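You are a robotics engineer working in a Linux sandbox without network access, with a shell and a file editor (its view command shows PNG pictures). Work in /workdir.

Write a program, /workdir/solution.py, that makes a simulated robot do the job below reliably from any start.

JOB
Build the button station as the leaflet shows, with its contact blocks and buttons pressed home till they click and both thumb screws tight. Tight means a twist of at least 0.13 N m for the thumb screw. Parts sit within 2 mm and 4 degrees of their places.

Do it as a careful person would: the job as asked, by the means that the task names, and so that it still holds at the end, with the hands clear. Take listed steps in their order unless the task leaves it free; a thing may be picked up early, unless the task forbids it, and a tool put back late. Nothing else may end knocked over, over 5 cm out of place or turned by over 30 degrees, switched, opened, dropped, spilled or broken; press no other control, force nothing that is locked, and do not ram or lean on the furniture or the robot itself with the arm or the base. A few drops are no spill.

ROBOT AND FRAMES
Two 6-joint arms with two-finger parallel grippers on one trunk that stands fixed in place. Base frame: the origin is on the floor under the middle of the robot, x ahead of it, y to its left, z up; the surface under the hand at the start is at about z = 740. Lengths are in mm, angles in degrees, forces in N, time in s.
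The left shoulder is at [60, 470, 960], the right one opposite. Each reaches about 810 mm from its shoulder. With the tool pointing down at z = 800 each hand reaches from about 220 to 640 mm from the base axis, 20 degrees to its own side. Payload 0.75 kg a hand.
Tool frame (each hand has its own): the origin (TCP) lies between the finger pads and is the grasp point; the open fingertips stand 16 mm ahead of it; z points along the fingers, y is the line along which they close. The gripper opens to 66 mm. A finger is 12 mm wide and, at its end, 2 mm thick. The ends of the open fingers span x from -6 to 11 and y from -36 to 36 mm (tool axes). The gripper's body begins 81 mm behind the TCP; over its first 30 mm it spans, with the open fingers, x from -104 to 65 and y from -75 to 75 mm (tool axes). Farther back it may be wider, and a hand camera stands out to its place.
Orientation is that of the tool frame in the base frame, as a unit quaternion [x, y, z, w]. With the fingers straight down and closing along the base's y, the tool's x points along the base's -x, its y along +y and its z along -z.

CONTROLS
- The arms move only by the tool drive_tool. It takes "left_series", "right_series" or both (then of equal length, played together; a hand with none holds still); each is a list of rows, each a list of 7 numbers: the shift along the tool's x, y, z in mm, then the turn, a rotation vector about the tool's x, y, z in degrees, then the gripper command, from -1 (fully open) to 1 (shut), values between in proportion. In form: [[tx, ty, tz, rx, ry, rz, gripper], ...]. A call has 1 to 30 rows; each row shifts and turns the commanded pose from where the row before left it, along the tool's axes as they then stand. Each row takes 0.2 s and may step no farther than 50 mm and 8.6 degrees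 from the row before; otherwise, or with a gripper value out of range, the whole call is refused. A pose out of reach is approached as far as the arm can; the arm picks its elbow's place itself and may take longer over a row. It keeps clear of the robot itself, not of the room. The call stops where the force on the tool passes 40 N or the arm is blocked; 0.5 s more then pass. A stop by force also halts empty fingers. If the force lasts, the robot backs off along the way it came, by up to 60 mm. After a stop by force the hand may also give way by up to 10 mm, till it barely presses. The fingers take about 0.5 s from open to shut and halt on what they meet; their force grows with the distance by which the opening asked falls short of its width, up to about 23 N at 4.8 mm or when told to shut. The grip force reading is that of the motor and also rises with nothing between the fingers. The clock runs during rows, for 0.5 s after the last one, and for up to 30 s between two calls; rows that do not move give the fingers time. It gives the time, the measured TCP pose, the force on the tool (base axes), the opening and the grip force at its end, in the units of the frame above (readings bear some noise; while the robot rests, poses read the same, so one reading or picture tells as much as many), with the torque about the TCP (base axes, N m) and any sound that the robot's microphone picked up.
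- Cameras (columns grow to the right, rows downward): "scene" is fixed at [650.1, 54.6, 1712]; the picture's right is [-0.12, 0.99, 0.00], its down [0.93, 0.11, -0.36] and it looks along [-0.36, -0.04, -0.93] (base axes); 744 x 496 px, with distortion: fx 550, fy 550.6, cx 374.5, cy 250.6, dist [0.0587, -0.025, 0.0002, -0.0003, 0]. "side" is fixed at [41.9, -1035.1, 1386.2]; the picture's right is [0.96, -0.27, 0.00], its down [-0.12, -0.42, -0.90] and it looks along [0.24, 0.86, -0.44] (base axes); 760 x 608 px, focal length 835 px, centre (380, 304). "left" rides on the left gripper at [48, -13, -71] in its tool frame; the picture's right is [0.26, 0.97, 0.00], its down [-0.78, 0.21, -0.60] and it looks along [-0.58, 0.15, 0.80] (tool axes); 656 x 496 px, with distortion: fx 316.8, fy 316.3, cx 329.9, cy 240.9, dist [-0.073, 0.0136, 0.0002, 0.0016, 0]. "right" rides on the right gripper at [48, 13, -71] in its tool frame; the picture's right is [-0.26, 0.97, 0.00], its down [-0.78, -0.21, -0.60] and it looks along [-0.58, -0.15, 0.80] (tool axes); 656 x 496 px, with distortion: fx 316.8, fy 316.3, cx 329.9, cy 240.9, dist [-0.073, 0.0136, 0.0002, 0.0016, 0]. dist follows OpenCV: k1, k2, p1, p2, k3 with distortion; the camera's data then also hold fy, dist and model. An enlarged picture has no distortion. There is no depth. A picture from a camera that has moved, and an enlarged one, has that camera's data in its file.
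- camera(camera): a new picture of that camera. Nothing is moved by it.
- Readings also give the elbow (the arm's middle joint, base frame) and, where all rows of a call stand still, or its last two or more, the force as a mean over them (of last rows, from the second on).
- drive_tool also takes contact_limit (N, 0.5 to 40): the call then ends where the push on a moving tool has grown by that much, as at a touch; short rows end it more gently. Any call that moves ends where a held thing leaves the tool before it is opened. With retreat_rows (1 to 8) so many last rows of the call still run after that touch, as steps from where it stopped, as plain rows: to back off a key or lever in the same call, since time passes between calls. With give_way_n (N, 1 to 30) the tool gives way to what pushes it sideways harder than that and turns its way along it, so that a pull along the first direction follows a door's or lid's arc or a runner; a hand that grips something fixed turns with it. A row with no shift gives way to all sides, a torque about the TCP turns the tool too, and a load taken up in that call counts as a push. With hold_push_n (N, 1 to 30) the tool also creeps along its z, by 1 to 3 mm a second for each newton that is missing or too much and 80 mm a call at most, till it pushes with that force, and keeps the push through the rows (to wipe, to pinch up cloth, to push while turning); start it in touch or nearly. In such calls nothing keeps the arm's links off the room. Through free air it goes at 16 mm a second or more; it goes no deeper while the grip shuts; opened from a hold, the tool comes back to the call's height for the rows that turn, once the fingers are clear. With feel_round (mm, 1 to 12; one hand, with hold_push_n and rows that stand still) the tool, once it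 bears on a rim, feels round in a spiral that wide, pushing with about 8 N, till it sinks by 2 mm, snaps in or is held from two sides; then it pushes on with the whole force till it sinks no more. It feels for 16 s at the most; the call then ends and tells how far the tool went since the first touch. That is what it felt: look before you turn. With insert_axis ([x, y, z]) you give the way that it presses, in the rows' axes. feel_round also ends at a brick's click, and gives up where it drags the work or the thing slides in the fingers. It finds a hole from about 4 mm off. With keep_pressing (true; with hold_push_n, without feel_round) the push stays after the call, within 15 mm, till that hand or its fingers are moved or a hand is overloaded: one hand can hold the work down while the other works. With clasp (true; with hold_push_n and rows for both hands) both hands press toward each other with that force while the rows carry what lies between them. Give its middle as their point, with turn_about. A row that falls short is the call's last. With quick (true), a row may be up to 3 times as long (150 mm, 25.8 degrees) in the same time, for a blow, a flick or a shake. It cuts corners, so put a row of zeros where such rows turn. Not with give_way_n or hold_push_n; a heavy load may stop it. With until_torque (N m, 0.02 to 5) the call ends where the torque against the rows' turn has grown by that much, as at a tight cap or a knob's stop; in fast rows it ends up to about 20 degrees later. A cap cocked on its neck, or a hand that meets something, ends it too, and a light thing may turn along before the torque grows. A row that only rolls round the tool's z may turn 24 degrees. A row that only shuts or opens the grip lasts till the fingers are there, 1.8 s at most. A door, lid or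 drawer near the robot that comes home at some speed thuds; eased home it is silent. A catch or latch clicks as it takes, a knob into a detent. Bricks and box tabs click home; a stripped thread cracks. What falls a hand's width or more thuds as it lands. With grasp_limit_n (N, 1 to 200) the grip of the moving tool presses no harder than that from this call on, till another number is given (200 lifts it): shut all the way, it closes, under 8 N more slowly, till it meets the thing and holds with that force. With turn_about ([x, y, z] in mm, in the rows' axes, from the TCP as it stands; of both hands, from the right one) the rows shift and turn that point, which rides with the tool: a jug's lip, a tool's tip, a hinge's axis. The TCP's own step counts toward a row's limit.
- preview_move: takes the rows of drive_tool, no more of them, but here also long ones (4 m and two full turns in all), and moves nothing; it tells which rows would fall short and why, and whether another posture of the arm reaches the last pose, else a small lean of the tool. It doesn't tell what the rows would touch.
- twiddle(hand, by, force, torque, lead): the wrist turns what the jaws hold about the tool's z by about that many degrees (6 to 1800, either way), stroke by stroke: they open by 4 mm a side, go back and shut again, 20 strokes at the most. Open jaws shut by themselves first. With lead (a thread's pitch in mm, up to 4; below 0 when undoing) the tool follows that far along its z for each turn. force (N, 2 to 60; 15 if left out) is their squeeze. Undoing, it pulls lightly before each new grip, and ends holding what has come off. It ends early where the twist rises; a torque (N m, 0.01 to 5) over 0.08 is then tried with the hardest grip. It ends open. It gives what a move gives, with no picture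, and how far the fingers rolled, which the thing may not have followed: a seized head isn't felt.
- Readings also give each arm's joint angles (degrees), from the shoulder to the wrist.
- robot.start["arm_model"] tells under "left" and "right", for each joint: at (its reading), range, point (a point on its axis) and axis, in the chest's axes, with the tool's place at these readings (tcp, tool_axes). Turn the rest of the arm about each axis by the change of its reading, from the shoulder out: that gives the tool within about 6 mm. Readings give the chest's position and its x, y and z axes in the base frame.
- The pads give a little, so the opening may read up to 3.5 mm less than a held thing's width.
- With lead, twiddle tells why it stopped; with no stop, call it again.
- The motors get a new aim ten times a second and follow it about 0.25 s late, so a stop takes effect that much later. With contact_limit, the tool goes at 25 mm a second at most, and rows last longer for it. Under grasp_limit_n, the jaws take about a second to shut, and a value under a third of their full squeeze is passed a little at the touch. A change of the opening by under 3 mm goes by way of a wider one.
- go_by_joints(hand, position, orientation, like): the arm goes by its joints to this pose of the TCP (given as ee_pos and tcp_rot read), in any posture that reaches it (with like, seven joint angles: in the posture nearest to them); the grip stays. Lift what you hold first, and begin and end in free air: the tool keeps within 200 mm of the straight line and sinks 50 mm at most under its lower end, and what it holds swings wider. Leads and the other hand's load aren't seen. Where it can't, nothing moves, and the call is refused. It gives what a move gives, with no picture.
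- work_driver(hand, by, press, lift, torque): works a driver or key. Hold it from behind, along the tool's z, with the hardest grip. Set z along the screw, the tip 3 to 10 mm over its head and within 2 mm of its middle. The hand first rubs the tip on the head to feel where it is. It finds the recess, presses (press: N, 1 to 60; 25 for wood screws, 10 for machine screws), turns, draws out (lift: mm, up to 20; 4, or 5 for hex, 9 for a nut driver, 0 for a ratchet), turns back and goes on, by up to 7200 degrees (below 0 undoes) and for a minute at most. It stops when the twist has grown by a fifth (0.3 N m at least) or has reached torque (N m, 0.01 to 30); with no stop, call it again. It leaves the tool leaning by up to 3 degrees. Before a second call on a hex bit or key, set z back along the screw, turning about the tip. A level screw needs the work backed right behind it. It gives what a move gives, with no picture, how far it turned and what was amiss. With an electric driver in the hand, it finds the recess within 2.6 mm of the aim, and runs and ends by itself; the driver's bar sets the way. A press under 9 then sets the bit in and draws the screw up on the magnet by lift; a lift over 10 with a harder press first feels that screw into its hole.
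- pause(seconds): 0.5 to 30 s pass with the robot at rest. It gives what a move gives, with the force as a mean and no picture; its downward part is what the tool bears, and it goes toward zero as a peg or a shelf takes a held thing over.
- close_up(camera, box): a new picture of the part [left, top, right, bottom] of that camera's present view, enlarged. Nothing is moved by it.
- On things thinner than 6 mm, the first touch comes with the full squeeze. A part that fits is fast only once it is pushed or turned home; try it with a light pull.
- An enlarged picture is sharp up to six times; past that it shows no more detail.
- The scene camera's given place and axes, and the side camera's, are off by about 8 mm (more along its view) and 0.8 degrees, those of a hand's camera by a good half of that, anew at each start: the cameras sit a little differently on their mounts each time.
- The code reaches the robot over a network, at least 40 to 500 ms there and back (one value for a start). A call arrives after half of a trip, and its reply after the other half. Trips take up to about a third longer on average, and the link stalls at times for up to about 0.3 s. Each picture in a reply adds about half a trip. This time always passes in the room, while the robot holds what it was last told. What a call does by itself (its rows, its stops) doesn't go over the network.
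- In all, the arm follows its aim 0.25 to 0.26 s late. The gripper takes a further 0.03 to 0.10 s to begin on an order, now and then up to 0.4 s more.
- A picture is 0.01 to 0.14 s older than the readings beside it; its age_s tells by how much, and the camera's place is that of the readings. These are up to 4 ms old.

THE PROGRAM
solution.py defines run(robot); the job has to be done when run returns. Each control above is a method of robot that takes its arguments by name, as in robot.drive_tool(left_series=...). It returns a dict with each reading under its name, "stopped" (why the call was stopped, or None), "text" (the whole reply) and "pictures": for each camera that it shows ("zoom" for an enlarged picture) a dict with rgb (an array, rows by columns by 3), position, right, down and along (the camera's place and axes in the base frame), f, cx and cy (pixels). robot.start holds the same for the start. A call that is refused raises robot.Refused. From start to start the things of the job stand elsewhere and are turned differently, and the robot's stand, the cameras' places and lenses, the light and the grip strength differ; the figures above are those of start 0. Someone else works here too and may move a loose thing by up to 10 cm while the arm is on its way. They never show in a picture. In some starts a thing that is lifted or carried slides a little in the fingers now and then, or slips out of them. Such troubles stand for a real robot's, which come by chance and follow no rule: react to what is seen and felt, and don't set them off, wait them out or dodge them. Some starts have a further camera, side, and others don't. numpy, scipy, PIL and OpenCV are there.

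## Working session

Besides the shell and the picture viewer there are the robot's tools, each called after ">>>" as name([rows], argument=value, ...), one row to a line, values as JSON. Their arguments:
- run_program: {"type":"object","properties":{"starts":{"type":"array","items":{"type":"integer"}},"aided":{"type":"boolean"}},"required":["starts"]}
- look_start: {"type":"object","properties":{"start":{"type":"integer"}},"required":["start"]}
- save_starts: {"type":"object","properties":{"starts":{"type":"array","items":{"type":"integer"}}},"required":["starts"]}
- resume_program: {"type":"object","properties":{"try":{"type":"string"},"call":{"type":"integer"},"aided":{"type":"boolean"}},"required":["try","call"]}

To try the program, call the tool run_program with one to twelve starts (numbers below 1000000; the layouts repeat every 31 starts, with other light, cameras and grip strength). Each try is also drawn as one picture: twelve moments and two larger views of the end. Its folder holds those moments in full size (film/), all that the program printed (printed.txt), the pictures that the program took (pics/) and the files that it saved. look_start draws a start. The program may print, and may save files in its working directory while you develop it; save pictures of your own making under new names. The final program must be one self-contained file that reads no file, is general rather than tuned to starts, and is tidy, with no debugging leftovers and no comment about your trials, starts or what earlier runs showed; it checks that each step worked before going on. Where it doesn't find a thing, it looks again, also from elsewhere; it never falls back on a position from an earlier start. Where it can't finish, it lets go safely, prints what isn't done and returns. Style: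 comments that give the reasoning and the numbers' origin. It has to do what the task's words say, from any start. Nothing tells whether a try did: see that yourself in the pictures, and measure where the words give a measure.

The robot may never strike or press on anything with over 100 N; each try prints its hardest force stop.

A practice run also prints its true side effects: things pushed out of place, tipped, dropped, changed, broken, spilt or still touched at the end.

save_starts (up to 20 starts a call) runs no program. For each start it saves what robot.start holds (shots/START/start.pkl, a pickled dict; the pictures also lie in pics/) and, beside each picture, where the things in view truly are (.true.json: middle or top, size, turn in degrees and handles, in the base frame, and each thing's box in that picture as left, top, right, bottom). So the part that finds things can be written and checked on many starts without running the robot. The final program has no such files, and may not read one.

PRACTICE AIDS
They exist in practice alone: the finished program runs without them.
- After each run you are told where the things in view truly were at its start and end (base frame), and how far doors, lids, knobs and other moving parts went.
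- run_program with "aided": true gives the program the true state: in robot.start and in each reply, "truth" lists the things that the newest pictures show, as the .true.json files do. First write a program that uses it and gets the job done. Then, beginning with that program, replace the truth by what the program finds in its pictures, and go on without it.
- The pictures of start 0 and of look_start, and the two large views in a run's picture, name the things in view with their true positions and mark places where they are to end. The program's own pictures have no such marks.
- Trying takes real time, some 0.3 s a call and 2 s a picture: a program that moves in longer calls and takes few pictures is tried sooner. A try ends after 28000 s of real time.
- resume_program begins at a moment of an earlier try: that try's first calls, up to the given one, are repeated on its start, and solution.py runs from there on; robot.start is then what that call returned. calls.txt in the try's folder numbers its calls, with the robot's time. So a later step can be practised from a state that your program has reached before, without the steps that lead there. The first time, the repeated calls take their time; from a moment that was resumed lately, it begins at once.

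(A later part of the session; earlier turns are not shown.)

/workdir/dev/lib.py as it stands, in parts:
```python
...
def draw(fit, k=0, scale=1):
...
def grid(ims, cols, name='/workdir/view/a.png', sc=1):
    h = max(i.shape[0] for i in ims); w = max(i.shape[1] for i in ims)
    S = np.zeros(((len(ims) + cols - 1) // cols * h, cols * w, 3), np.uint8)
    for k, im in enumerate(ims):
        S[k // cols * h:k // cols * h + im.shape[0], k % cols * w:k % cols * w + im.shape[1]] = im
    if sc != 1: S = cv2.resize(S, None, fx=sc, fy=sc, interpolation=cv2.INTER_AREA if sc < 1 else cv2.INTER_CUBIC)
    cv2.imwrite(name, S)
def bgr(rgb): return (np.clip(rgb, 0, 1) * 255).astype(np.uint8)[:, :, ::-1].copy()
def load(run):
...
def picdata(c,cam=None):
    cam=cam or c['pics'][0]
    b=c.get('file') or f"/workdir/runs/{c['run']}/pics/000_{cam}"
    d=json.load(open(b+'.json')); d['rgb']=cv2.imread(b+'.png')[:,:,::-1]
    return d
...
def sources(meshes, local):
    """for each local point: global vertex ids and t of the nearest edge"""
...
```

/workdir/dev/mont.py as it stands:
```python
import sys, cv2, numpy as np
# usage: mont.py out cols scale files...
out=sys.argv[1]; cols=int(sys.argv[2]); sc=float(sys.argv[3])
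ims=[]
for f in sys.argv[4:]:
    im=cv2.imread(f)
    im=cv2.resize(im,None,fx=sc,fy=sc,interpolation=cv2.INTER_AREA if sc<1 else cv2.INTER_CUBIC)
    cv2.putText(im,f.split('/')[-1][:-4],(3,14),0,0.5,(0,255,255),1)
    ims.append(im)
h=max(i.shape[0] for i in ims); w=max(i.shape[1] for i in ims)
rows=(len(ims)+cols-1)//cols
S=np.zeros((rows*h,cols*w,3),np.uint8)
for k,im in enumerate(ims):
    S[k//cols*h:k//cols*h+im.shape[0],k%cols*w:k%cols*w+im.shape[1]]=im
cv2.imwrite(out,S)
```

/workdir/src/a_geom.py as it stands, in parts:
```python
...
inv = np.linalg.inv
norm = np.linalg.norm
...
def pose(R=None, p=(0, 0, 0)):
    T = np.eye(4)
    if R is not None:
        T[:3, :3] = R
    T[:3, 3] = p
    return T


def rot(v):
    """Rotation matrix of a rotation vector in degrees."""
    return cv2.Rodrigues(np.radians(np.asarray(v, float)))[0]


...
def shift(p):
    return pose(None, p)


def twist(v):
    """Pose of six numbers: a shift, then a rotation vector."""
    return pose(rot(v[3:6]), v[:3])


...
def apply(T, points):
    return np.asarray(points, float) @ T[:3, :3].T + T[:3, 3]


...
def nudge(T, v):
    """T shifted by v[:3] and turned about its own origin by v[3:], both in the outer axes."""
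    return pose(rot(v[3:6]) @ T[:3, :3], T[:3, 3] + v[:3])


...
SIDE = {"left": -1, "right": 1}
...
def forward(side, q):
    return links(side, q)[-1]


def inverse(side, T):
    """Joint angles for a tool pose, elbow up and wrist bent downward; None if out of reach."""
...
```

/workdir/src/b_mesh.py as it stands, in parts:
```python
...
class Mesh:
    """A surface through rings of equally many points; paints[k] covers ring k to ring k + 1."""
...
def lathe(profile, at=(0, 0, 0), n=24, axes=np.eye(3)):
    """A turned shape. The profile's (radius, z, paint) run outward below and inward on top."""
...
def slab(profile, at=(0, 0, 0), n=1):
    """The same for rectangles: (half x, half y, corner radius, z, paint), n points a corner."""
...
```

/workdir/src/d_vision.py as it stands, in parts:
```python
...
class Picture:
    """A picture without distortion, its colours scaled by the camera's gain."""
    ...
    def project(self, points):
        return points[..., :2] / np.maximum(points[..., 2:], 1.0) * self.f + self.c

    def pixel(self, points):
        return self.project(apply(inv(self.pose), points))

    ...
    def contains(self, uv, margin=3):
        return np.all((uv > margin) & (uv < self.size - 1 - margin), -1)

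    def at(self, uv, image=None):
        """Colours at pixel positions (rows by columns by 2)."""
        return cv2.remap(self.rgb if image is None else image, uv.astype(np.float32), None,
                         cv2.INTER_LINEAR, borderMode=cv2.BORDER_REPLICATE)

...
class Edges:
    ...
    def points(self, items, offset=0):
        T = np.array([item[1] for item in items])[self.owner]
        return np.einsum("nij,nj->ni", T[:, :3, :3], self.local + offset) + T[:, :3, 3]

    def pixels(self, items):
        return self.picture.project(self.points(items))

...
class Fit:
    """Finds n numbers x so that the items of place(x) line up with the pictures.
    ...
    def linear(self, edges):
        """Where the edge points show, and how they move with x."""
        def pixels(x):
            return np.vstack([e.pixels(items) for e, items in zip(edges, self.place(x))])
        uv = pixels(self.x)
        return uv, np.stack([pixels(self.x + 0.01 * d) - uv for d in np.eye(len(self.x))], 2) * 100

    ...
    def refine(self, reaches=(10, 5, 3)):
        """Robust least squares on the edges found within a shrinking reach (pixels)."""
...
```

```bash
cd /workdir; export OMP_NUM_THREADS=1; cat >> dev/lib.py <<'E'
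def dims_multi(fits, make, D, keys, prior=1.0):
    """make(D) gives one mesh list per fitted item"""
    def verts(D): return [np.vstack([m.points for m in M]) for M in make(D)]
    MM=make(D); V=verts(D); dV=[[(a-b)/.01 for a,b in zip(verts({**D,k:D[k]+.01}),V)] for k in keys]
    H=np.eye(len(keys))/prior**2; g=np.zeros(len(keys))
    for f in fits:
        edges,uv,miss,w=f.detail
        _,J=f.linear(edges); items=f.place(f.x)
        A=np.einsum('ni,nik->nk',np.vstack([e.across for e in edges]),J)
        Bs=[]
        for e,it in zip(edges,items):
            if not len(e.owner): continue
            off=np.zeros((len(keys),len(e.owner),3))
            for k,M in enumerate(MM):
                m=e.owner==k
                if m.any():
                    i0,i1,t=sources(M,e.local[m])
                    for j,d in enumerate(dV): off[j,m]=d[k][i0]*(1-t[:,None])+d[k][i1]*t[:,None]
            p0=e.pixels(it)
            Bs.append(np.stack([((e.picture.project(e.points(it,.01*o))-p0)*e.across).sum(1)/.01 for o in off],1))
        Bm=np.vstack(Bs)
        sigma=np.concatenate([np.hypot(0.5,0.2*e.picture.f/e.depth) for e in edges]); W=.25*w/sigma**2
        Haa=A.T*W@A+np.eye(A.shape[1]); Hab=A.T*W@Bm; ga=A.T*W@miss-f.x
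        H+=Bm.T*W@Bm-Hab.T@np.linalg.solve(Haa,Hab); g+=Bm.T*W@miss-Hab.T@np.linalg.solve(Haa,ga)
    s=np.linalg.solve(H,g); sd=np.sqrt(np.diag(inv(H)))
    print(' '.join(f'{k}={D[k]+a:.2f}({b:.2f})' for k,a,b in zip(keys,s,sd)))
    return {**D,**{k:D[k]+a for k,a in zip(keys,s)}}
E
cat > dev/fg3.py <<'E'
exec(open('/workdir/dev/lib.py').read())
out=pickle.load(open('dev/ba3.pkl','rb')); K=pickle.load(open('dev/kin.pkl','rb'))
D=dict(xa=-6,xb=6,z0=16,t0=1.5,y0=0,xa1=-28,xb1=28,t1=21,y1=0)
def make(D):
    R=[]
    for sg in(1,-1):
        def ring(xa,xb,y,t,z):
            r=[(xb,y,z),(xb,y+t,z),(xa,y+t,z),(xa,y,z)]
            r=np.array(r,float)*[1,sg,1]
            return r if sg>0 else r[::-1]
        a=ring(D['xa1'],D['xb1'],D['y1'],D['t1'],-35); b=ring(D['xa'],D['xb'],D['y0'],D['t0'],D['z0'])
        R.append([Mesh([a,b,np.tile(b.mean(0),(4,1))],['finger']*2)])
    return R
def fits_for(D,prev=None,reach=(12,8,5)):
    F=make(D); fits=[]
    for key,k in K.items():
        run,s=key
        O=[o for o in out if o['c']['run']==run and o['c']['args']['camera']==s and o['c']['call']=='camera' and o['c']['n'] in k['C']]
        by={}
        for o in O: by.setdefault(round(o['c']['read'][s+'_finger_gap']/16.5),[]).append(o)
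        O=[o for g,v in by.items() for o in v[::max(1,len(v)//2)][:2]]
        P=[]
        for o in O:
            p=PICS.get((run,o['c']['n'])) or PICS.setdefault((run,o['c']['n']),Picture(picdata(o['c']),o['gain'])); p.pose=k['C'][o['c']['n']]; P.append(p)
        L=np.linalg.cholesky(k['P'][6:12,6:12]+np.diag([.3,.3,.3,.05,.05,.05])**2)
        def place(x,O=O,k=k,L=L,s=s,P=P):
            Mi=inv(k['M0']@twist(k['y'][6:12]+L@x))
            return [[(F[0],Mi@shift(Y*g/2)),(F[1],Mi@shift(-Y*g/2)),(BOARD,inv(p.pose)@o['W'])] for o,p in zip(O,P) for g in [o['c']['read'][s+'_finger_gap']]]
        f=Fit(P,place,6,used=2,spacing=8)
        if prev: f.x=prev[len(fits)].x
        f.refine(reach); fits.append(f)
    return fits
PICS={}
fits=None
for it in range(5):
    fits=fits_for(D,fits,(25,) if it<2 else (10,) if it<3 else (4,))
    print([round(f.support,2) for f in fits]); D=dims_multi(fits,make,D,list(D),prior=3.)
for f in fits: print(f.x)
grid([draw(fits[i],k) for i,k in((0,0),(0,3),(3,2),(3,5),(8,4),(9,6))],3,sc=.8)
E
python dev/fg3.py
```

```text
[0.04, 0.05, 0.04, 0.03, 0.05, 0.03, 0.04, 0.04, 0.03, 0.04, 0.03, 0.03]
xa=-2.69(0.38) xb=7.74(0.21) z0=14.70(0.38) t0=-1.48(1.12) y0=0.07(0.10) xa1=-27.84(0.98) xb1=28.34(0.16) t1=18.17(1.89) y1=0.72(0.14)
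[0.09, 0.07, 0.1, 0.07, 0.08, 0.09, 0.1, 0.08, 0.08, 0.07, 0.07, 0.08]
xa=-2.11(0.22) xb=8.46(0.17) z0=14.44(0.30) t0=-1.05(0.08) y0=0.41(0.08) xa1=-21.21(1.01) xb1=28.44(0.13) t1=17.86(1.34) y1=1.74(0.13)
[0.14, 0.11, 0.15, 0.12, 0.14, 0.14, 0.16, 0.14, 0.13, 0.12, 0.1, 0.13]
xa=-2.26(0.22) xb=8.30(0.14) z0=15.27(0.24) t0=-0.70(0.08) y0=0.51(0.07) xa1=-16.78(0.56) xb1=28.44(0.13) t1=18.39(1.11) y1=2.19(0.12)
[0.23, 0.18, 0.21, 0.21, 0.24, 0.21, 0.23, 0.21, 0.21, 0.22, 0.17, 0.22]
xa=-2.51(0.17) xb=8.19(0.12) z0=15.69(0.19) t0=-0.55(0.06) y0=0.52(0.06) xa1=-16.23(0.23) xb1=28.33(0.12) t1=18.85(1.00) y1=2.68(0.11)
[0.26, 0.23, 0.25, 0.26, 0.3, 0.25, 0.29, 0.26, 0.27, 0.27, 0.19, 0.27]
xa=-2.07(0.15) xb=8.11(0.12) z0=15.92(0.17) t0=-0.21(0.05) y0=0.27(0.05) xa1=-17.00(0.19) xb1=28.12(0.12) t1=18.90(0.93) y1=3.38(0.09)
[-0.8   0.73 -0.93  0.11  1.12 -0.22]
[-0.62 -0.65  1.08  0.11  0.27 -0.25]
[-0.77  0.61 -0.45 -0.05  0.33 -0.02]
[-0.19 -0.49  0.94 -0.08 -0.81 -0.02]
[ 1.1  -0.04 -1.03  0.06  2.1   0.11]
[ 0.22  0.58  0.22 -0.07  0.08 -0.19]
[ 0.9  -0.02  1.29  0.02  0.32  0.34]
[-1.02  0.27  1.36  0.08  0.7  -0.61]
[-0.51  1.07 -0.84 -0.02  0.64 -0.14]
[ 0.64 -0.39  0.15 -0.02 -0.81  0.01]
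[-0.61  0.45 -0.72  0.02  0.71 -0.23]
[ 1.07  0.92  0.25 -0.35  0.67 -0.03]
```

View /workdir/view/a.png

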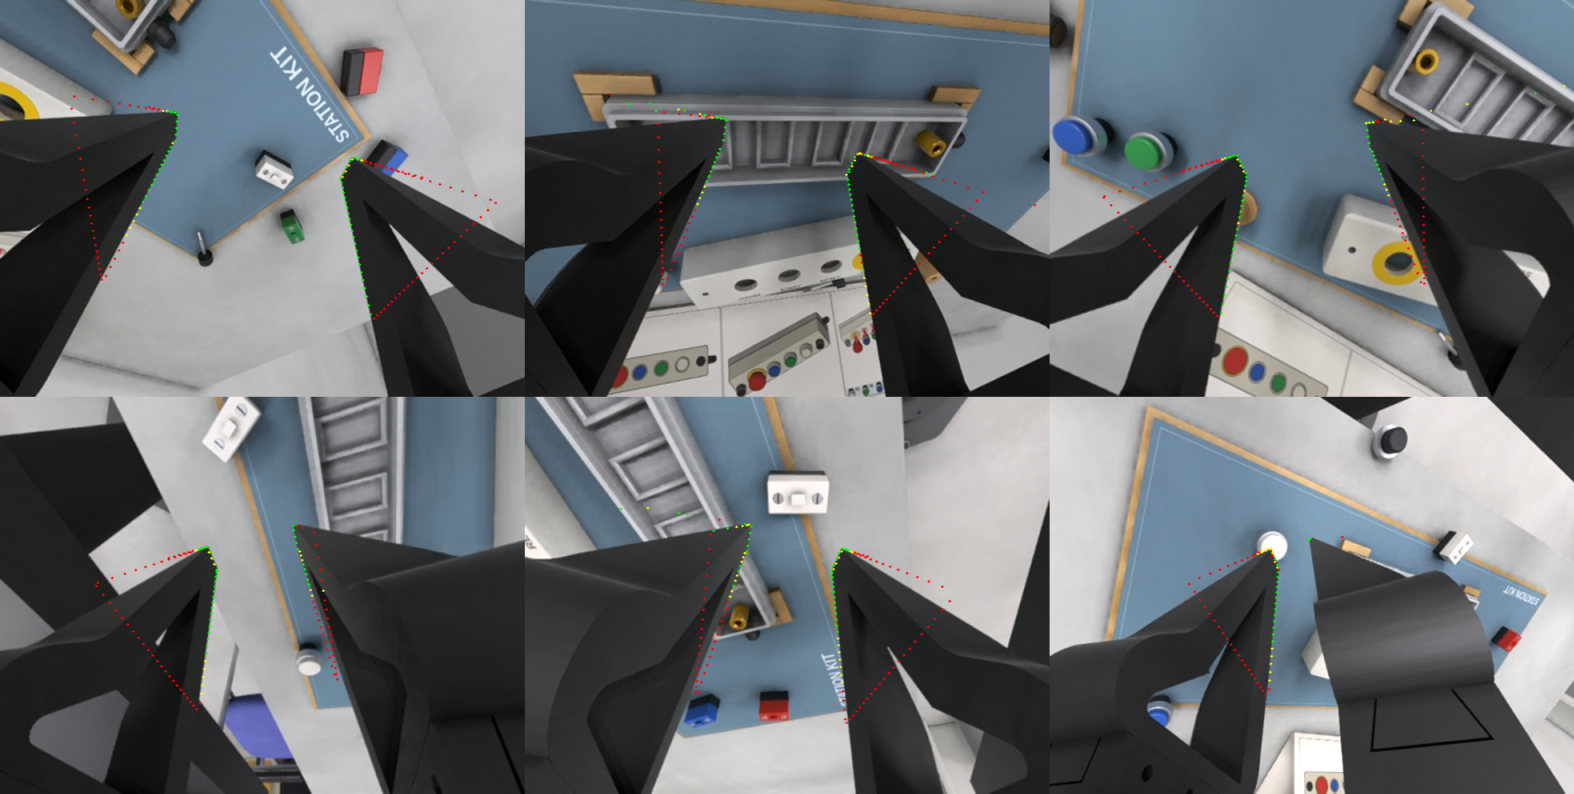

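```bash
cd /workdir; export OMP_NUM_THREADS=1; cat > dev/fg4.py <<'E'
exec(open('/workdir/dev/lib.py').read())
out=pickle.load(open('dev/ba3.pkl','rb')); K=pickle.load(open('dev/kin.pkl','rb'))
ims=[]
for key in [('007_start7','right'),('007_start12','left'),('007_start15','left')]:
    k=K[key]; run,s=key
    o=[o for o in out if o['c']['run']==run and o['c']['args']['camera']==s and o['c']['call']=='camera' and o['c']['read'][s+'_finger_gap']>60][4]
    p=Picture(picdata(o['c']),o['gain']); p.pose=k['M0']@twist(k['y'][6:12]); g=o['c']['read'][s+'_finger_gap']
    for sg in (1,-1):
        x,z=np.meshgrid(np.arange(-45,45,1/5),np.arange(-65,25,1/5))
        im=bgr(p.at(p.pixel(np.stack([x,0*x+sg*g/2,z],-1)))**.6)
        for v in range(-40,41,10): cv2.line(im,((v+45)*5,0),((v+45)*5,450),(0,255,255) if v==0 else (255,128,0),1)
        for v in range(-60,21,10): cv2.line(im,(0,(v+65)*5),(450,(v+65)*5),(0,255,255) if v==0 else (255,128,0),1)
        ims.append(im)
grid(ims[::2]+ims[1::2],3)
E
python dev/fg4.py
```

```text
/workdir/dev/fg4.py:10: RuntimeWarning: invalid value encountered in power
  im=bgr(p.at(p.pixel(np.stack([x,0*x+sg*g/2,z],-1)))**.6)
<string>:22: RuntimeWarning: invalid value encountered in cast
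```

View /workdir/view/a.png

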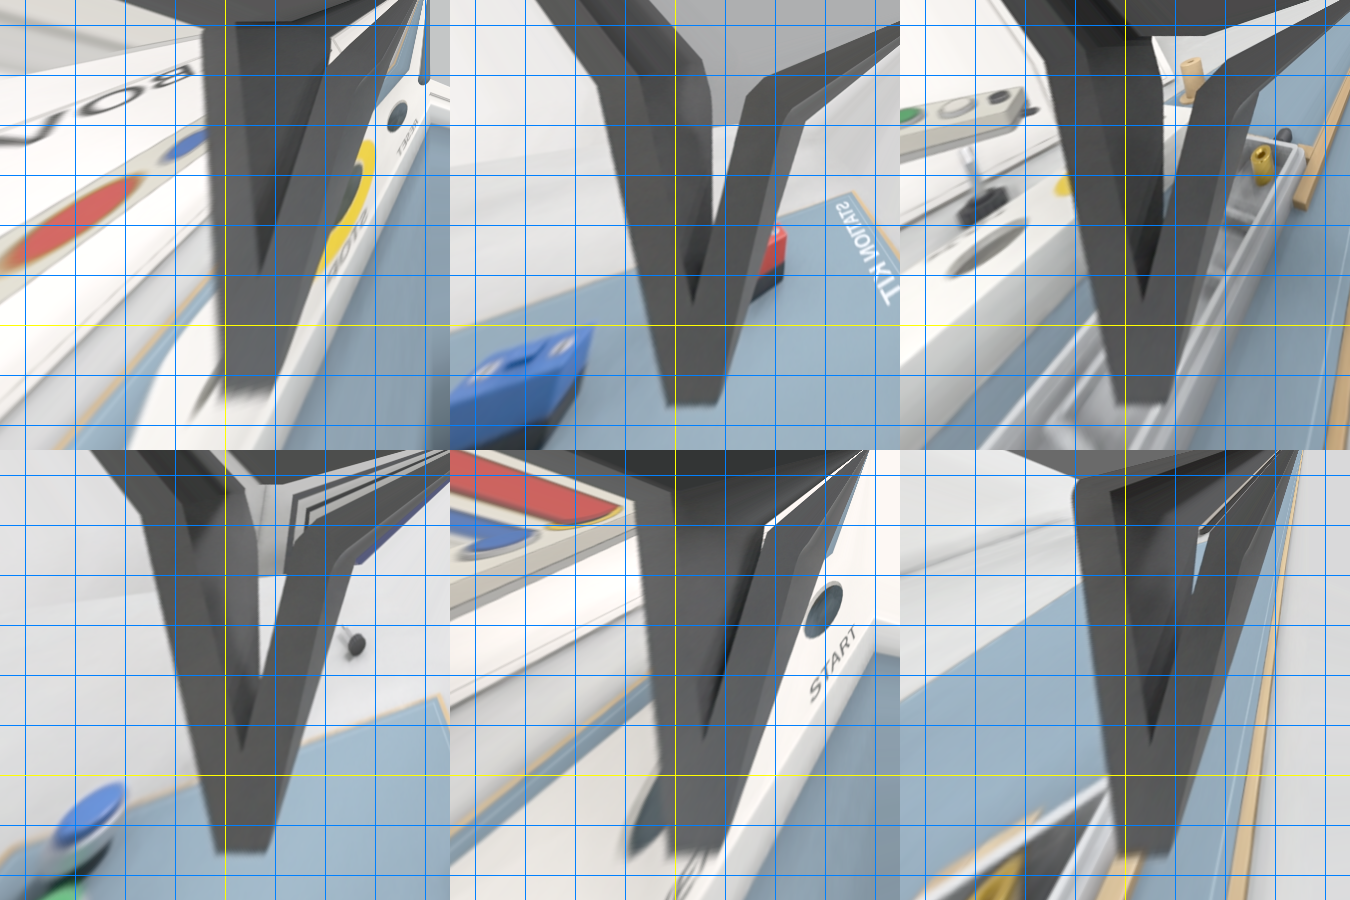

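```bash
cd /workdir; export OMP_NUM_THREADS=1; sed -i 's/^D=dict.*/D=dict(xa=-1.6,xb=8.4,z0=16,t0=1.,y0=0,xa1=-13.5,xb1=20,t1=18,y1=2)/; s/(25,) if it<2 else (10,) if it<3/(15,) if it<2 else (8,) if it<3/; s/for it in range(5)/for it in range(7)/' dev/fg3.py; python dev/fg3.py
```

```text
[0.35, 0.33, 0.37, 0.32, 0.36, 0.33, 0.38, 0.35, 0.32, 0.32, 0.29, 0.29]
xa=-1.78(0.13) xb=8.29(0.12) z0=15.82(0.19) t0=1.31(0.17) y0=0.04(0.04) xa1=-15.87(0.23) xb1=18.97(0.14) t1=19.45(0.30) y1=3.09(0.10)
[0.42, 0.39, 0.42, 0.4, 0.43, 0.39, 0.46, 0.39, 0.38, 0.38, 0.35, 0.36]
xa=-1.82(0.13) xb=8.23(0.12) z0=15.87(0.17) t0=1.52(0.14) y0=0.04(0.04) xa1=-17.66(0.20) xb1=18.59(0.12) t1=19.68(0.22) y1=3.95(0.08)
[0.46, 0.43, 0.46, 0.45, 0.47, 0.44, 0.49, 0.44, 0.42, 0.41, 0.39, 0.41]
xa=-1.82(0.12) xb=8.20(0.11) z0=15.89(0.16) t0=1.66(0.13) y0=0.03(0.04) xa1=-18.97(0.17) xb1=18.43(0.12) t1=19.47(0.19) y1=4.59(0.07)
[0.49, 0.46, 0.49, 0.49, 0.51, 0.47, 0.52, 0.47, 0.45, 0.45, 0.41, 0.45]
xa=-1.82(0.12) xb=8.20(0.11) z0=15.93(0.16) t0=1.72(0.13) y0=0.01(0.03) xa1=-19.57(0.15) xb1=18.38(0.12) t1=19.36(0.18) y1=4.88(0.05)
[0.51, 0.47, 0.49, 0.51, 0.51, 0.49, 0.53, 0.48, 0.46, 0.46, 0.42, 0.47]
xa=-1.81(0.12) xb=8.20(0.11) z0=15.96(0.15) t0=1.76(0.13) y0=0.00(0.03) xa1=-19.83(0.15) xb1=18.36(0.12) t1=19.35(0.17) y1=5.00(0.05)
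[0.51, 0.47, 0.5, 0.51, 0.53, 0.5, 0.54, 0.49, 0.46, 0.46, 0.42, 0.47]
xa=-1.81(0.12) xb=8.20(0.11) z0=15.99(0.15) t0=1.76(0.13) y0=0.00(0.03) xa1=-19.95(0.15) xb1=18.34(0.12) t1=19.38(0.17) y1=5.05(0.05)
[0.51, 0.47, 0.5, 0.51, 0.53, 0.5, 0.54, 0.49, 0.46, 0.46, 0.42, 0.47]
xa=-1.81(0.12) xb=8.20(0.11) z0=16.00(0.15) t0=1.77(0.13) y0=0.00(0.03) xa1=-20.00(0.15) xb1=18.32(0.12) t1=19.41(0.17) y1=5.08(0.05)
[-0.88  0.35 -1.17 -0.51  0.85 -0.01]
[-0.75 -0.87  1.11  0.02  0.56 -0.25]
[-0.98  0.06 -0.7  -0.29  0.26  0.08]
[-0.23 -0.58  1.29  0.16 -0.54  0.09]
[ 1.54 -0.5  -1.2   0.    1.66  0.01]
[-0.04  0.02  0.22  0.01  0.32 -0.21]
[ 1.11 -0.41  1.37  0.27  0.08  0.31]
[-1.33 -0.09  1.41  0.16  0.94 -0.46]
[-0.46  0.61 -1.07 -0.23  0.29  0.05]
[ 0.06 -0.95  0.85 -0.05 -0.48  0.41]
[-1.01  0.71 -1.17 -0.13  0.56  0.07]
[0.96 0.84 0.57 0.2  0.96 0.15]
```

View /workdir/view/a.png

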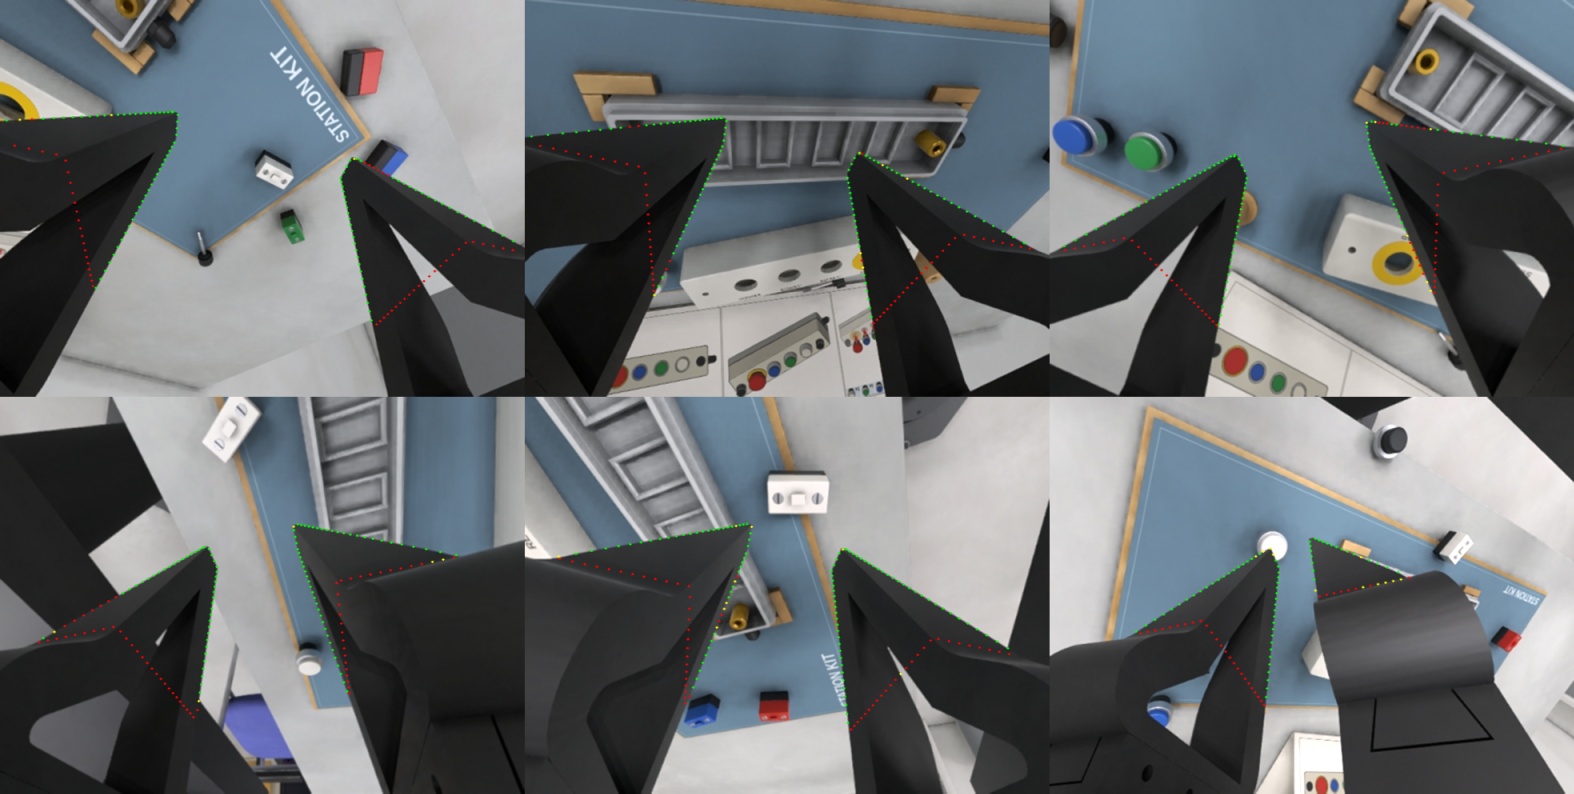

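```bash
cd /workdir; export OMP_NUM_THREADS=1; cat > dev/pv1.py <<'E'
exec(open('/workdir/dev/lib.py').read())
K=pickle.load(open('dev/kin.pkl','rb')); out=pickle.load(open('dev/ba3.pkl','rb'))
gains={(o['c']['run'],o['c']['args']['camera']):o['gain'] for o in out}
def campose(run,s,told):
    k=K[run,s]; y=k['y']; q=inverse(s,told@inv(k['M0']))
    return nudge(pose(None,[400,0,750]),y[12:18])@shift([-400,0,-750])@forward(s,q+y[:6])@k['M0']@twist(y[6:12])
V=[]
for st in (5,7,26,2,12,15):
    L=load(f'007_start{st}'); tr0=L[0]['r']['truth']
    for c in L[1:]:
        if not c['pics'] or (st==5 and c['n']>170): continue
        cam=c['args']['camera']; d=picdata(c); p=Picture({**d,'rgb':d['rgb'][:8,:8],'dist':[0]*5}); p.size=np.array(d['rgb'].shape[1::-1])
        if cam in SIDE: p.pose=campose(c['run'],cam,p.told)
        else:
            o=[o for o in out if o['c']['run']==c['run'] and o['c']['n']==c['n']]
            if not o or o[0]['support']<.25: continue
            p.pose=nudge(p.told,o[0]['x']*o[0]['sig'])
        for t in c['r'].get('truth',[]):
            cc=apply(inv(p.pose),t['centre'])
            if cc[2]>20 and p.contains(p.project(cc),30): V.append(dict(c=c,t=t,pose=p.pose,gain=gains[c['run'],cam],scale=p.f/cc[2],uv=p.project(cc),cam=cam))
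pickle.dump(V,open('dev/views.pkl','wb'))
print(len(V),V[0]['t'])
E
python dev/pv1.py; cat > dev/pv2.py <<'E'
exec(open('/workdir/dev/lib.py').read())
V=pickle.load(open('dev/views.pkl','rb'))
ims=[]
for key in sys.argv[1:]:
    W=sorted([v for v in V if key in v['t']['name']],key=lambda v:-v['scale']); n=0; seen={}
    for v in W:
        tag=(v['c']['run'],v['t']['name'],tuple(v['t']['centre']))
        if seen.get(tag,0)>1: continue
        p=Picture(picdata(v['c']),v['gain']); h=v['scale']*(36 if 'screw' in key else 27)
        uv=np.stack(np.meshgrid(np.linspace(-h,h,240),np.linspace(-h,h,240)),-1)+v['uv']
        im=p.at(uv,p.raw)/v['gain']
        if (im.max(-1)<.22).mean()>.4: continue
        seen[tag]=seen.get(tag,0)+1
        im=bgr(np.clip(im,0,1)**.8); cv2.putText(im,f"{v['scale']:.1f} t{v['t']['tilt']:.0f} y{v['t']['yaw']:.0f}",(2,12),0,.45,(0,0,255),1); ims.append(im); n+=1
        if n==7: break
grid(ims,7)
E
python dev/pv2.py block 'red button' 'e button' screw
```

```text
1879 {'name': 'station cover', 'centre': [522.0, 38.0, 767.0], 'size': [232.0, 58.0, 36.0], 'yaw': 100.0, 'tilt': 0, 'foot_top_z': [749.0, 785.0]}
```

View /workdir/view/a.png

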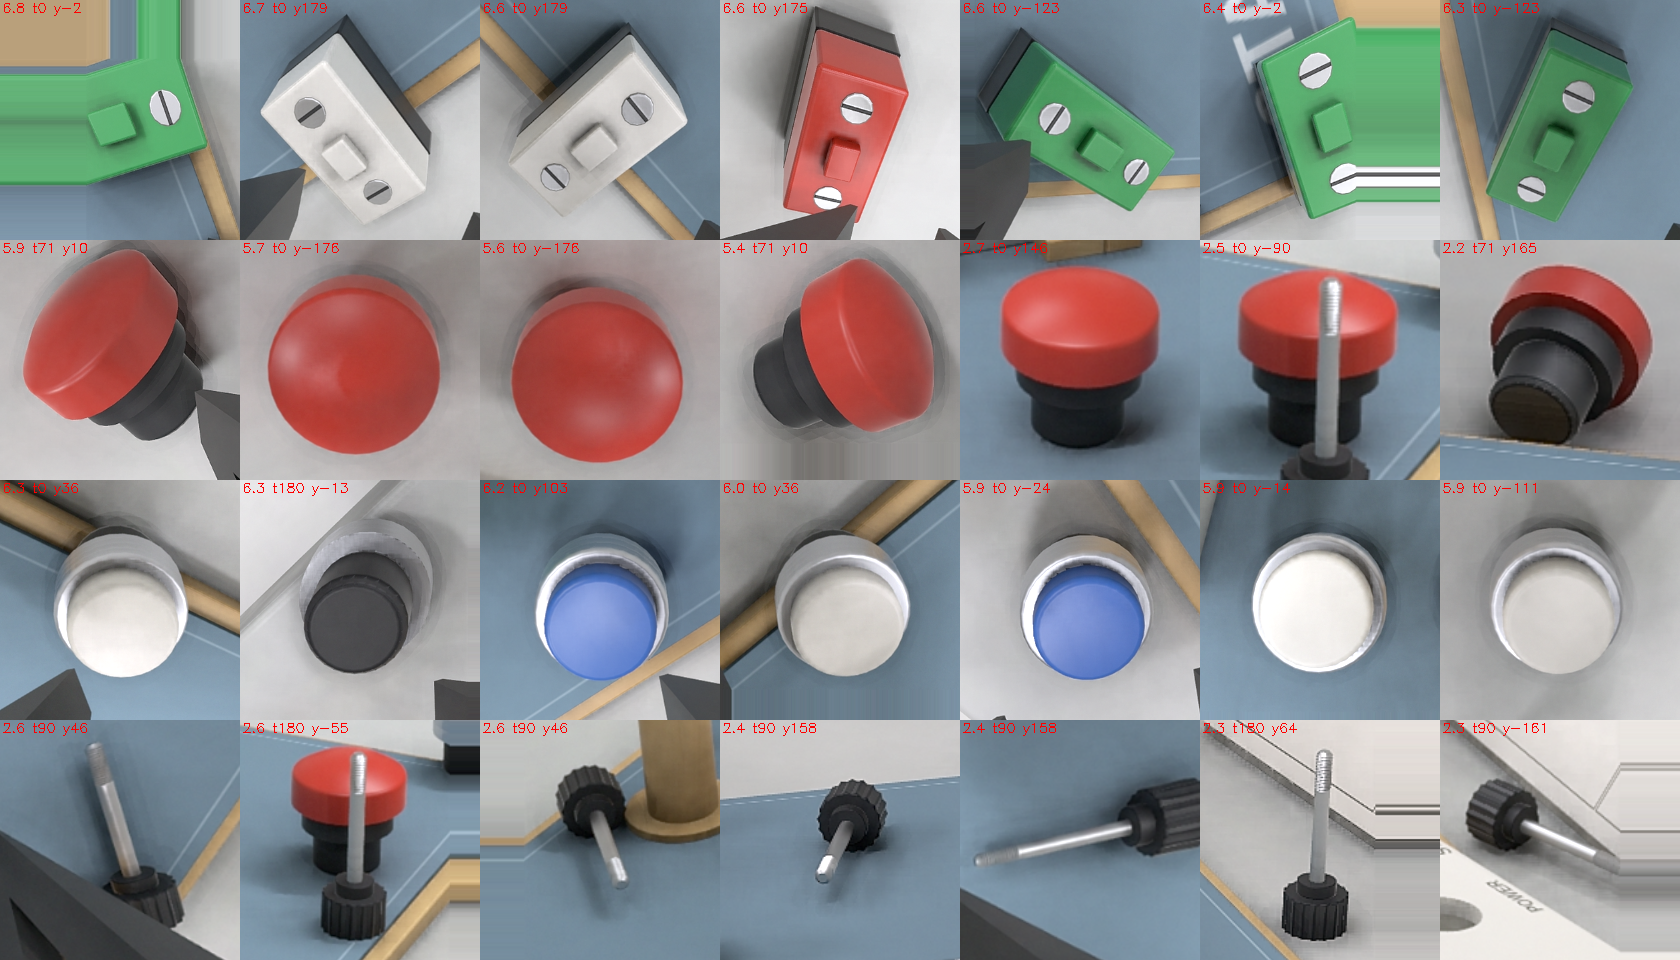

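```bash
cd /workdir; export OMP_NUM_THREADS=1; cat > dev/pd1.py <<'E'
exec(open('/workdir/dev/lib.py').read())
V=pickle.load(open('dev/views.pkl','rb'))
def block(D,c):
    return [slab([(0,0,0,0,'black'),(D['bx'],D['by'],0,0,'black'),(D['bx'],D['by'],0,D['zb'],c),(D['hx'],D['hy'],0,D['zb'],c),(D['hx'],D['hy'],0,D['zt'],c),(D['px'],D['py'],0,D['zt'],c),(D['px'],D['py'],0,D['zp'],c),(0,0,0,D['zp'],c)])]
def button(D,c):
    return [lathe([(0,0,'black'),(D['rs']-1,0,'black'),(D['rs'],1.5,'black'),(D['rs'],D['z1'],'steel'),(D['rb'],D['z1'],'steel'),(D['rb'],D['z2'],'steel'),(D['rc'],D['z2'],c),(D['rc'],D['z3'],c),(D['rc']-2,D['z4'],c),(0,D['z4']+.3,c)])]
def red(D,c):
    return [lathe([(0,0,'black'),(D['rs']-1,0,'black'),(D['rs'],1.5,'black'),(D['rs'],D['z1'],'black'),(D['rb'],D['z1'],'black'),(D['rb'],D['z2'],c),(D['rc'],D['z2'],c),(D['rc'],D['z3'],c),(12,D['z4'],c),(0,D['z5'],c)])]
def screw(D,c):
    return [lathe([(0,0,'steel'),(D['rs']-.8,0,'steel'),(D['rs'],1,'steel'),(D['rs'],D['z1'],'black'),(D['rb'],D['z1'],'black'),(D['rb'],D['z2'],'black'),(D['rc'],D['z2'],'black'),(D['rc'],D['z3'],'black'),(0,D['z3'],'black')],n=16)]
def cover(D,c):
    M=[slab([(D['hx'],D['hy'],D['r'],0,'cover'),(D['hx'],D['hy'],D['r'],D['zt']-1.5,'cover'),(D['hx']-1.5,D['hy']-1.5,D['r']-1.5,D['zt'],'cover'),(0,0,0,D['zt'],'cover')],n=4)]
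    z=D['zt']+.05
    for k in (-1.5,-.5,.5): M.append(lathe([(D['rh'],z,'hole'),(0,z,'hole')],[0,-k*D['p'],0]))
    M.append(lathe([(D['ry'],z,'yellow'),(D['rh'],z,'hole'),(0,z,'hole')],[0,-1.5*D['p'],0]))
    for k in (-1,1): M.append(lathe([(D['rs'],z,'hole'),(0,z,'hole')],[0,k*D['s'],0],12))
    return M
KINDS={'block':(block,dict(bx=17,by=9,zb=12,hx=17,hy=9,zt=28,px=3.5,py=3,zp=31),31),
 'button':(button,dict(rs=10.8,z1=14,rb=14.5,z2=23,rc=11.5,z3=27.5,z4=28.7),29),
 'red':(red,dict(rs=10.8,z1=14,rb=14.5,z2=22,rc=18,z3=32,z4=35,z5=37),37),
 'screw':(screw,dict(rs=2.5,z1=41,rb=6,z2=45,rc=9.8,z3=58),58),
 'cover':(cover,dict(hx=29,hy=116,r=5,zt=36,rh=11.2,p=42,ry=20.5,rs=3,s=101),36)}
def kind(t):
    n=t['name']
    return 'block' if 'block' in n else 'red' if n=='red button' else 'button' if 'button' in n else 'screw' if 'screw' in n else 'cover' if 'cover' in n else None
def guesses(t,H):
    k=kind(t); c=np.array(t['centre']); out=[]
    if t['tilt']<3: return [pose(rot([0,0,t['yaw']+(90 if k=='cover' else 0)+e]),c)@shift(-Z*H/2) for e in ((0,90) if k=='block' else (0,))]
    if t['tilt']>177: return [pose(rot([180,0,0]),c)@shift(-Z*H/2)]
    if k=='block': return [pose(rot([0,0,t['yaw']+a])@rot(ax*t['tilt']),c)@shift(-Z*H/2) for a in range(0,360,90) for ax in (X,Y)]
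    return [pose(rot([0,0,a])@rot(Y*t['tilt']),c)@shift(-Z*H/2) for a in range(0,360,15)]
if __name__=='__main__':
  for name in sys.argv[1:]:
    make,D,H=KINDS[name]; I={}
    for v in V:
        if kind(v['t'])==name: I.setdefault((v['c']['run'],v['t']['name'],tuple(v['t']['centre'])),[]).append(v)
    inst=[]; cache={}
    for key,W in sorted(I.items(),key=lambda kv:-sum(sorted(v['scale'] for v in kv[1])[-4:]))[:12]:
        W=sorted(W,key=lambda v:-v['scale']); W=[v for v in W if v['cam'] in SIDE][:4]+[v for v in W if v['cam']=='side'][:2]+[v for v in W if v['cam']=='scene'][:1]
        t=W[0]['t']; col=t['name'].split()[0]; P=[]
        for v in W:
            p=Picture(picdata(v['c']),v['gain']); p.pose=v['pose']; p.raw=None; P.append(p)
        B=pose(None,[*[u for u in load(key[0])[0]['r']['truth'] if 'board' in u['name']][0]['centre'][:2],0])
        best=None
        for T in guesses(t,H):
            M=make(D,col)
            def place(x,T=T,P=P,B=B,col=col):
                A=T@shift(Z*H/2); A=nudge(A,x[:6]*[1,1,.3,3,3,3] if t['tilt']>3 and t['tilt']<177 else x[:6]*[1,1,.1,.1,.1,2])@shift(-Z*H/2)
                return [[(MM[col],C@A),(BOARD[:1],C@B)] for i,p in enumerate(P) for C in [shift(np.r_[x[6+2*i:8+2*i]*.5,0])@inv(p.pose)]]
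            MM={col:M}
            f=Fit(P,place,6+2*len(P),spacing=5).refine((10,5))
            if best is None or f.support>best.support: best=f
        best.col=col; best.t=t; inst.append(best)
    for it in range(4):
        MM={c:make(D,c) for c in {f.col for f in inst}}
        for f in inst: t=f.t; f.refine((6,) if it<2 else (4,))
        D=dims_multi([f for f in inst if f.support>.2],lambda D:[make(D,'red')],D,list(D),prior=1.5)
    print([(f.t['tilt'],round(f.support,2)) for f in inst])
    ims=[]
    for f in inst[:7]:
        t=f.t
        for k in (0,len(f.pictures)-2):
            uv=f.pictures[k].pixel(np.array(t['centre'])); s=f.pictures[k].f/norm(f.pictures[k].pose[:3,3]-t['centre']); h=s*(130 if name=='cover' else 36)
            im=draw(f,k,2); ims.append(cv2.resize(cv2.getRectSubPix(im,(int(4*h),int(4*h)),tuple(2*uv)),(240,240),interpolation=cv2.INTER_AREA))
    grid(ims,7,f'view/{name}.png')
E
(python dev/pd1.py block red cover > view/o1.txt &  python dev/pd1.py button screw > view/o2.txt; wait); cat view/o1.txt view/o2.txt; python dev/mont.py view/a.png 1 0.8 view/block.png view/red.png view/button.png view/screw.png
```

```text
bx=16.97(0.02) by=8.93(0.02) zb=11.95(0.07) hx=16.91(0.02) hy=8.89(0.01) zt=27.43(0.08) px=3.76(0.06) py=2.94(0.04) zp=30.41(0.12)
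bx=16.95(0.02) by=8.89(0.02) zb=11.87(0.06) hx=16.91(0.01) hy=8.88(0.01) zt=27.25(0.07) px=3.83(0.03) py=2.92(0.03) zp=30.29(0.09)
bx=16.95(0.02) by=8.89(0.02) zb=11.83(0.06) hx=16.92(0.01) hy=8.87(0.01) zt=27.18(0.06) px=3.86(0.03) py=2.91(0.03) zp=30.24(0.09)
bx=16.95(0.02) by=8.89(0.02) zb=11.80(0.06) hx=16.93(0.01) hy=8.87(0.01) zt=27.15(0.06) px=3.87(0.03) py=2.91(0.03) zp=30.24(0.09)
[(0, 0.55), (0, 0.67), (0, 0.62), (0, 0.45), (0, 0.39), (0, 0.54), (0, 0.67), (0, 0.61), (0, 0.37), (0, 0.67), (0, 0.52), (0, 0.33)]
rs=10.62(0.08) z1=13.71(0.15) rb=14.32(0.08) z2=21.69(0.12) rc=17.78(0.03) z3=31.68(0.13) z4=35.01(0.21) z5=37.03(1.43)
rs=10.55(0.07) z1=13.68(0.15) rb=14.25(0.08) z2=21.65(0.12) rc=17.73(0.03) z3=31.64(0.12) z4=35.08(0.20) z5=37.06(1.41)
rs=10.54(0.07) z1=13.67(0.14) rb=14.24(0.08) z2=21.64(0.12) rc=17.72(0.03) z3=31.64(0.13) z4=35.10(0.16) z5=37.07(1.40)
rs=10.53(0.07) z1=13.68(0.14) rb=14.24(0.08) z2=21.64(0.12) rc=17.72(0.03) z3=31.64(0.12) z4=35.10(0.16) z5=37.08(1.41)
[(0, 0.37), (71, 0.46), (0, 0.64), (71, 0.31), (0, 0.58), (163, 0.36)]
hx=29.02(0.02) hy=116.12(0.06) r=5.01(0.15) zt=35.14(0.06) rh=10.94(0.02) p=42.03(0.03) ry=20.44(0.03) rs=2.77(0.06) s=100.97(0.09)
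hx=29.04(0.02) hy=116.18(0.06) r=5.08(0.14) zt=34.87(0.05) rh=10.88(0.02) p=42.04(0.03) ry=20.43(0.03) rs=2.73(0.06) s=101.02(0.09)
hx=29.05(0.02) hy=116.18(0.06) r=5.10(0.14) zt=34.81(0.05) rh=10.88(0.02) p=42.04(0.03) ry=20.44(0.03) rs=2.74(0.06) s=101.04(0.09)
hx=29.05(0.02) hy=116.18(0.06) r=5.09(0.14) zt=34.80(0.05) rh=10.88(0.02) p=42.04(0.03) ry=20.44(0.03) rs=2.74(0.06) s=101.05(0.09)
[(0, 0.71), (0, 0.73), (0, 0.61), (0, 0.62), (0, 0.72), (0, 0.49)]
rs=10.77(0.03) z1=13.76(0.08) rb=14.42(0.02) z2=22.89(0.07) rc=11.60(0.02) z3=27.77(0.08) z4=28.65(0.11)
rs=10.76(0.03) z1=13.64(0.07) rb=14.37(0.02) z2=22.79(0.07) rc=11.65(0.01) z3=27.88(0.07) z4=28.53(0.11)
rs=10.75(0.03) z1=13.58(0.07) rb=14.33(0.02) z2=22.70(0.07) rc=11.67(0.01) z3=27.95(0.07) z4=28.42(0.11)
rs=10.75(0.03) z1=13.55(0.07) rb=14.31(0.01) z2=22.62(0.07) rc=11.68(0.01) z3=27.98(0.07) z4=28.35(0.11)
[(0, 0.44), (0, 0.36), (0, 0.46), (0, 0.4), (0, 0.47), (0, 0.5), (0, 0.37), (0, 0.54), (180, 0.46), (180, 0.48), (74, 0.48), (0, 0.57)]
rs=2.20(0.04) z1=41.37(0.16) rb=5.72(0.12) z2=45.62(0.17) rc=9.68(0.03) z3=57.62(0.16)
rs=2.08(0.03) z1=41.56(0.16) rb=5.66(0.11) z2=45.88(0.16) rc=9.67(0.03) z3=57.57(0.16)
rs=2.02(0.03) z1=41.62(0.16) rb=5.70(0.11) z2=45.96(0.17) rc=9.68(0.03) z3=57.52(0.16)
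rs=1.99(0.03) z1=41.64(0.16) rb=5.72(0.11) z2=45.99(0.17) rc=9.69(0.03) z3=57.50(0.16)
[(90, 0.36), (90, 0.51), (180, 0.49), (90, 0.45), (90, 0.44), (90, 0.54), (180, 0.7), (90, 0.51), (90, 0.31), (92, 0.45), (90, 0.47), (90, 0.61)]
```

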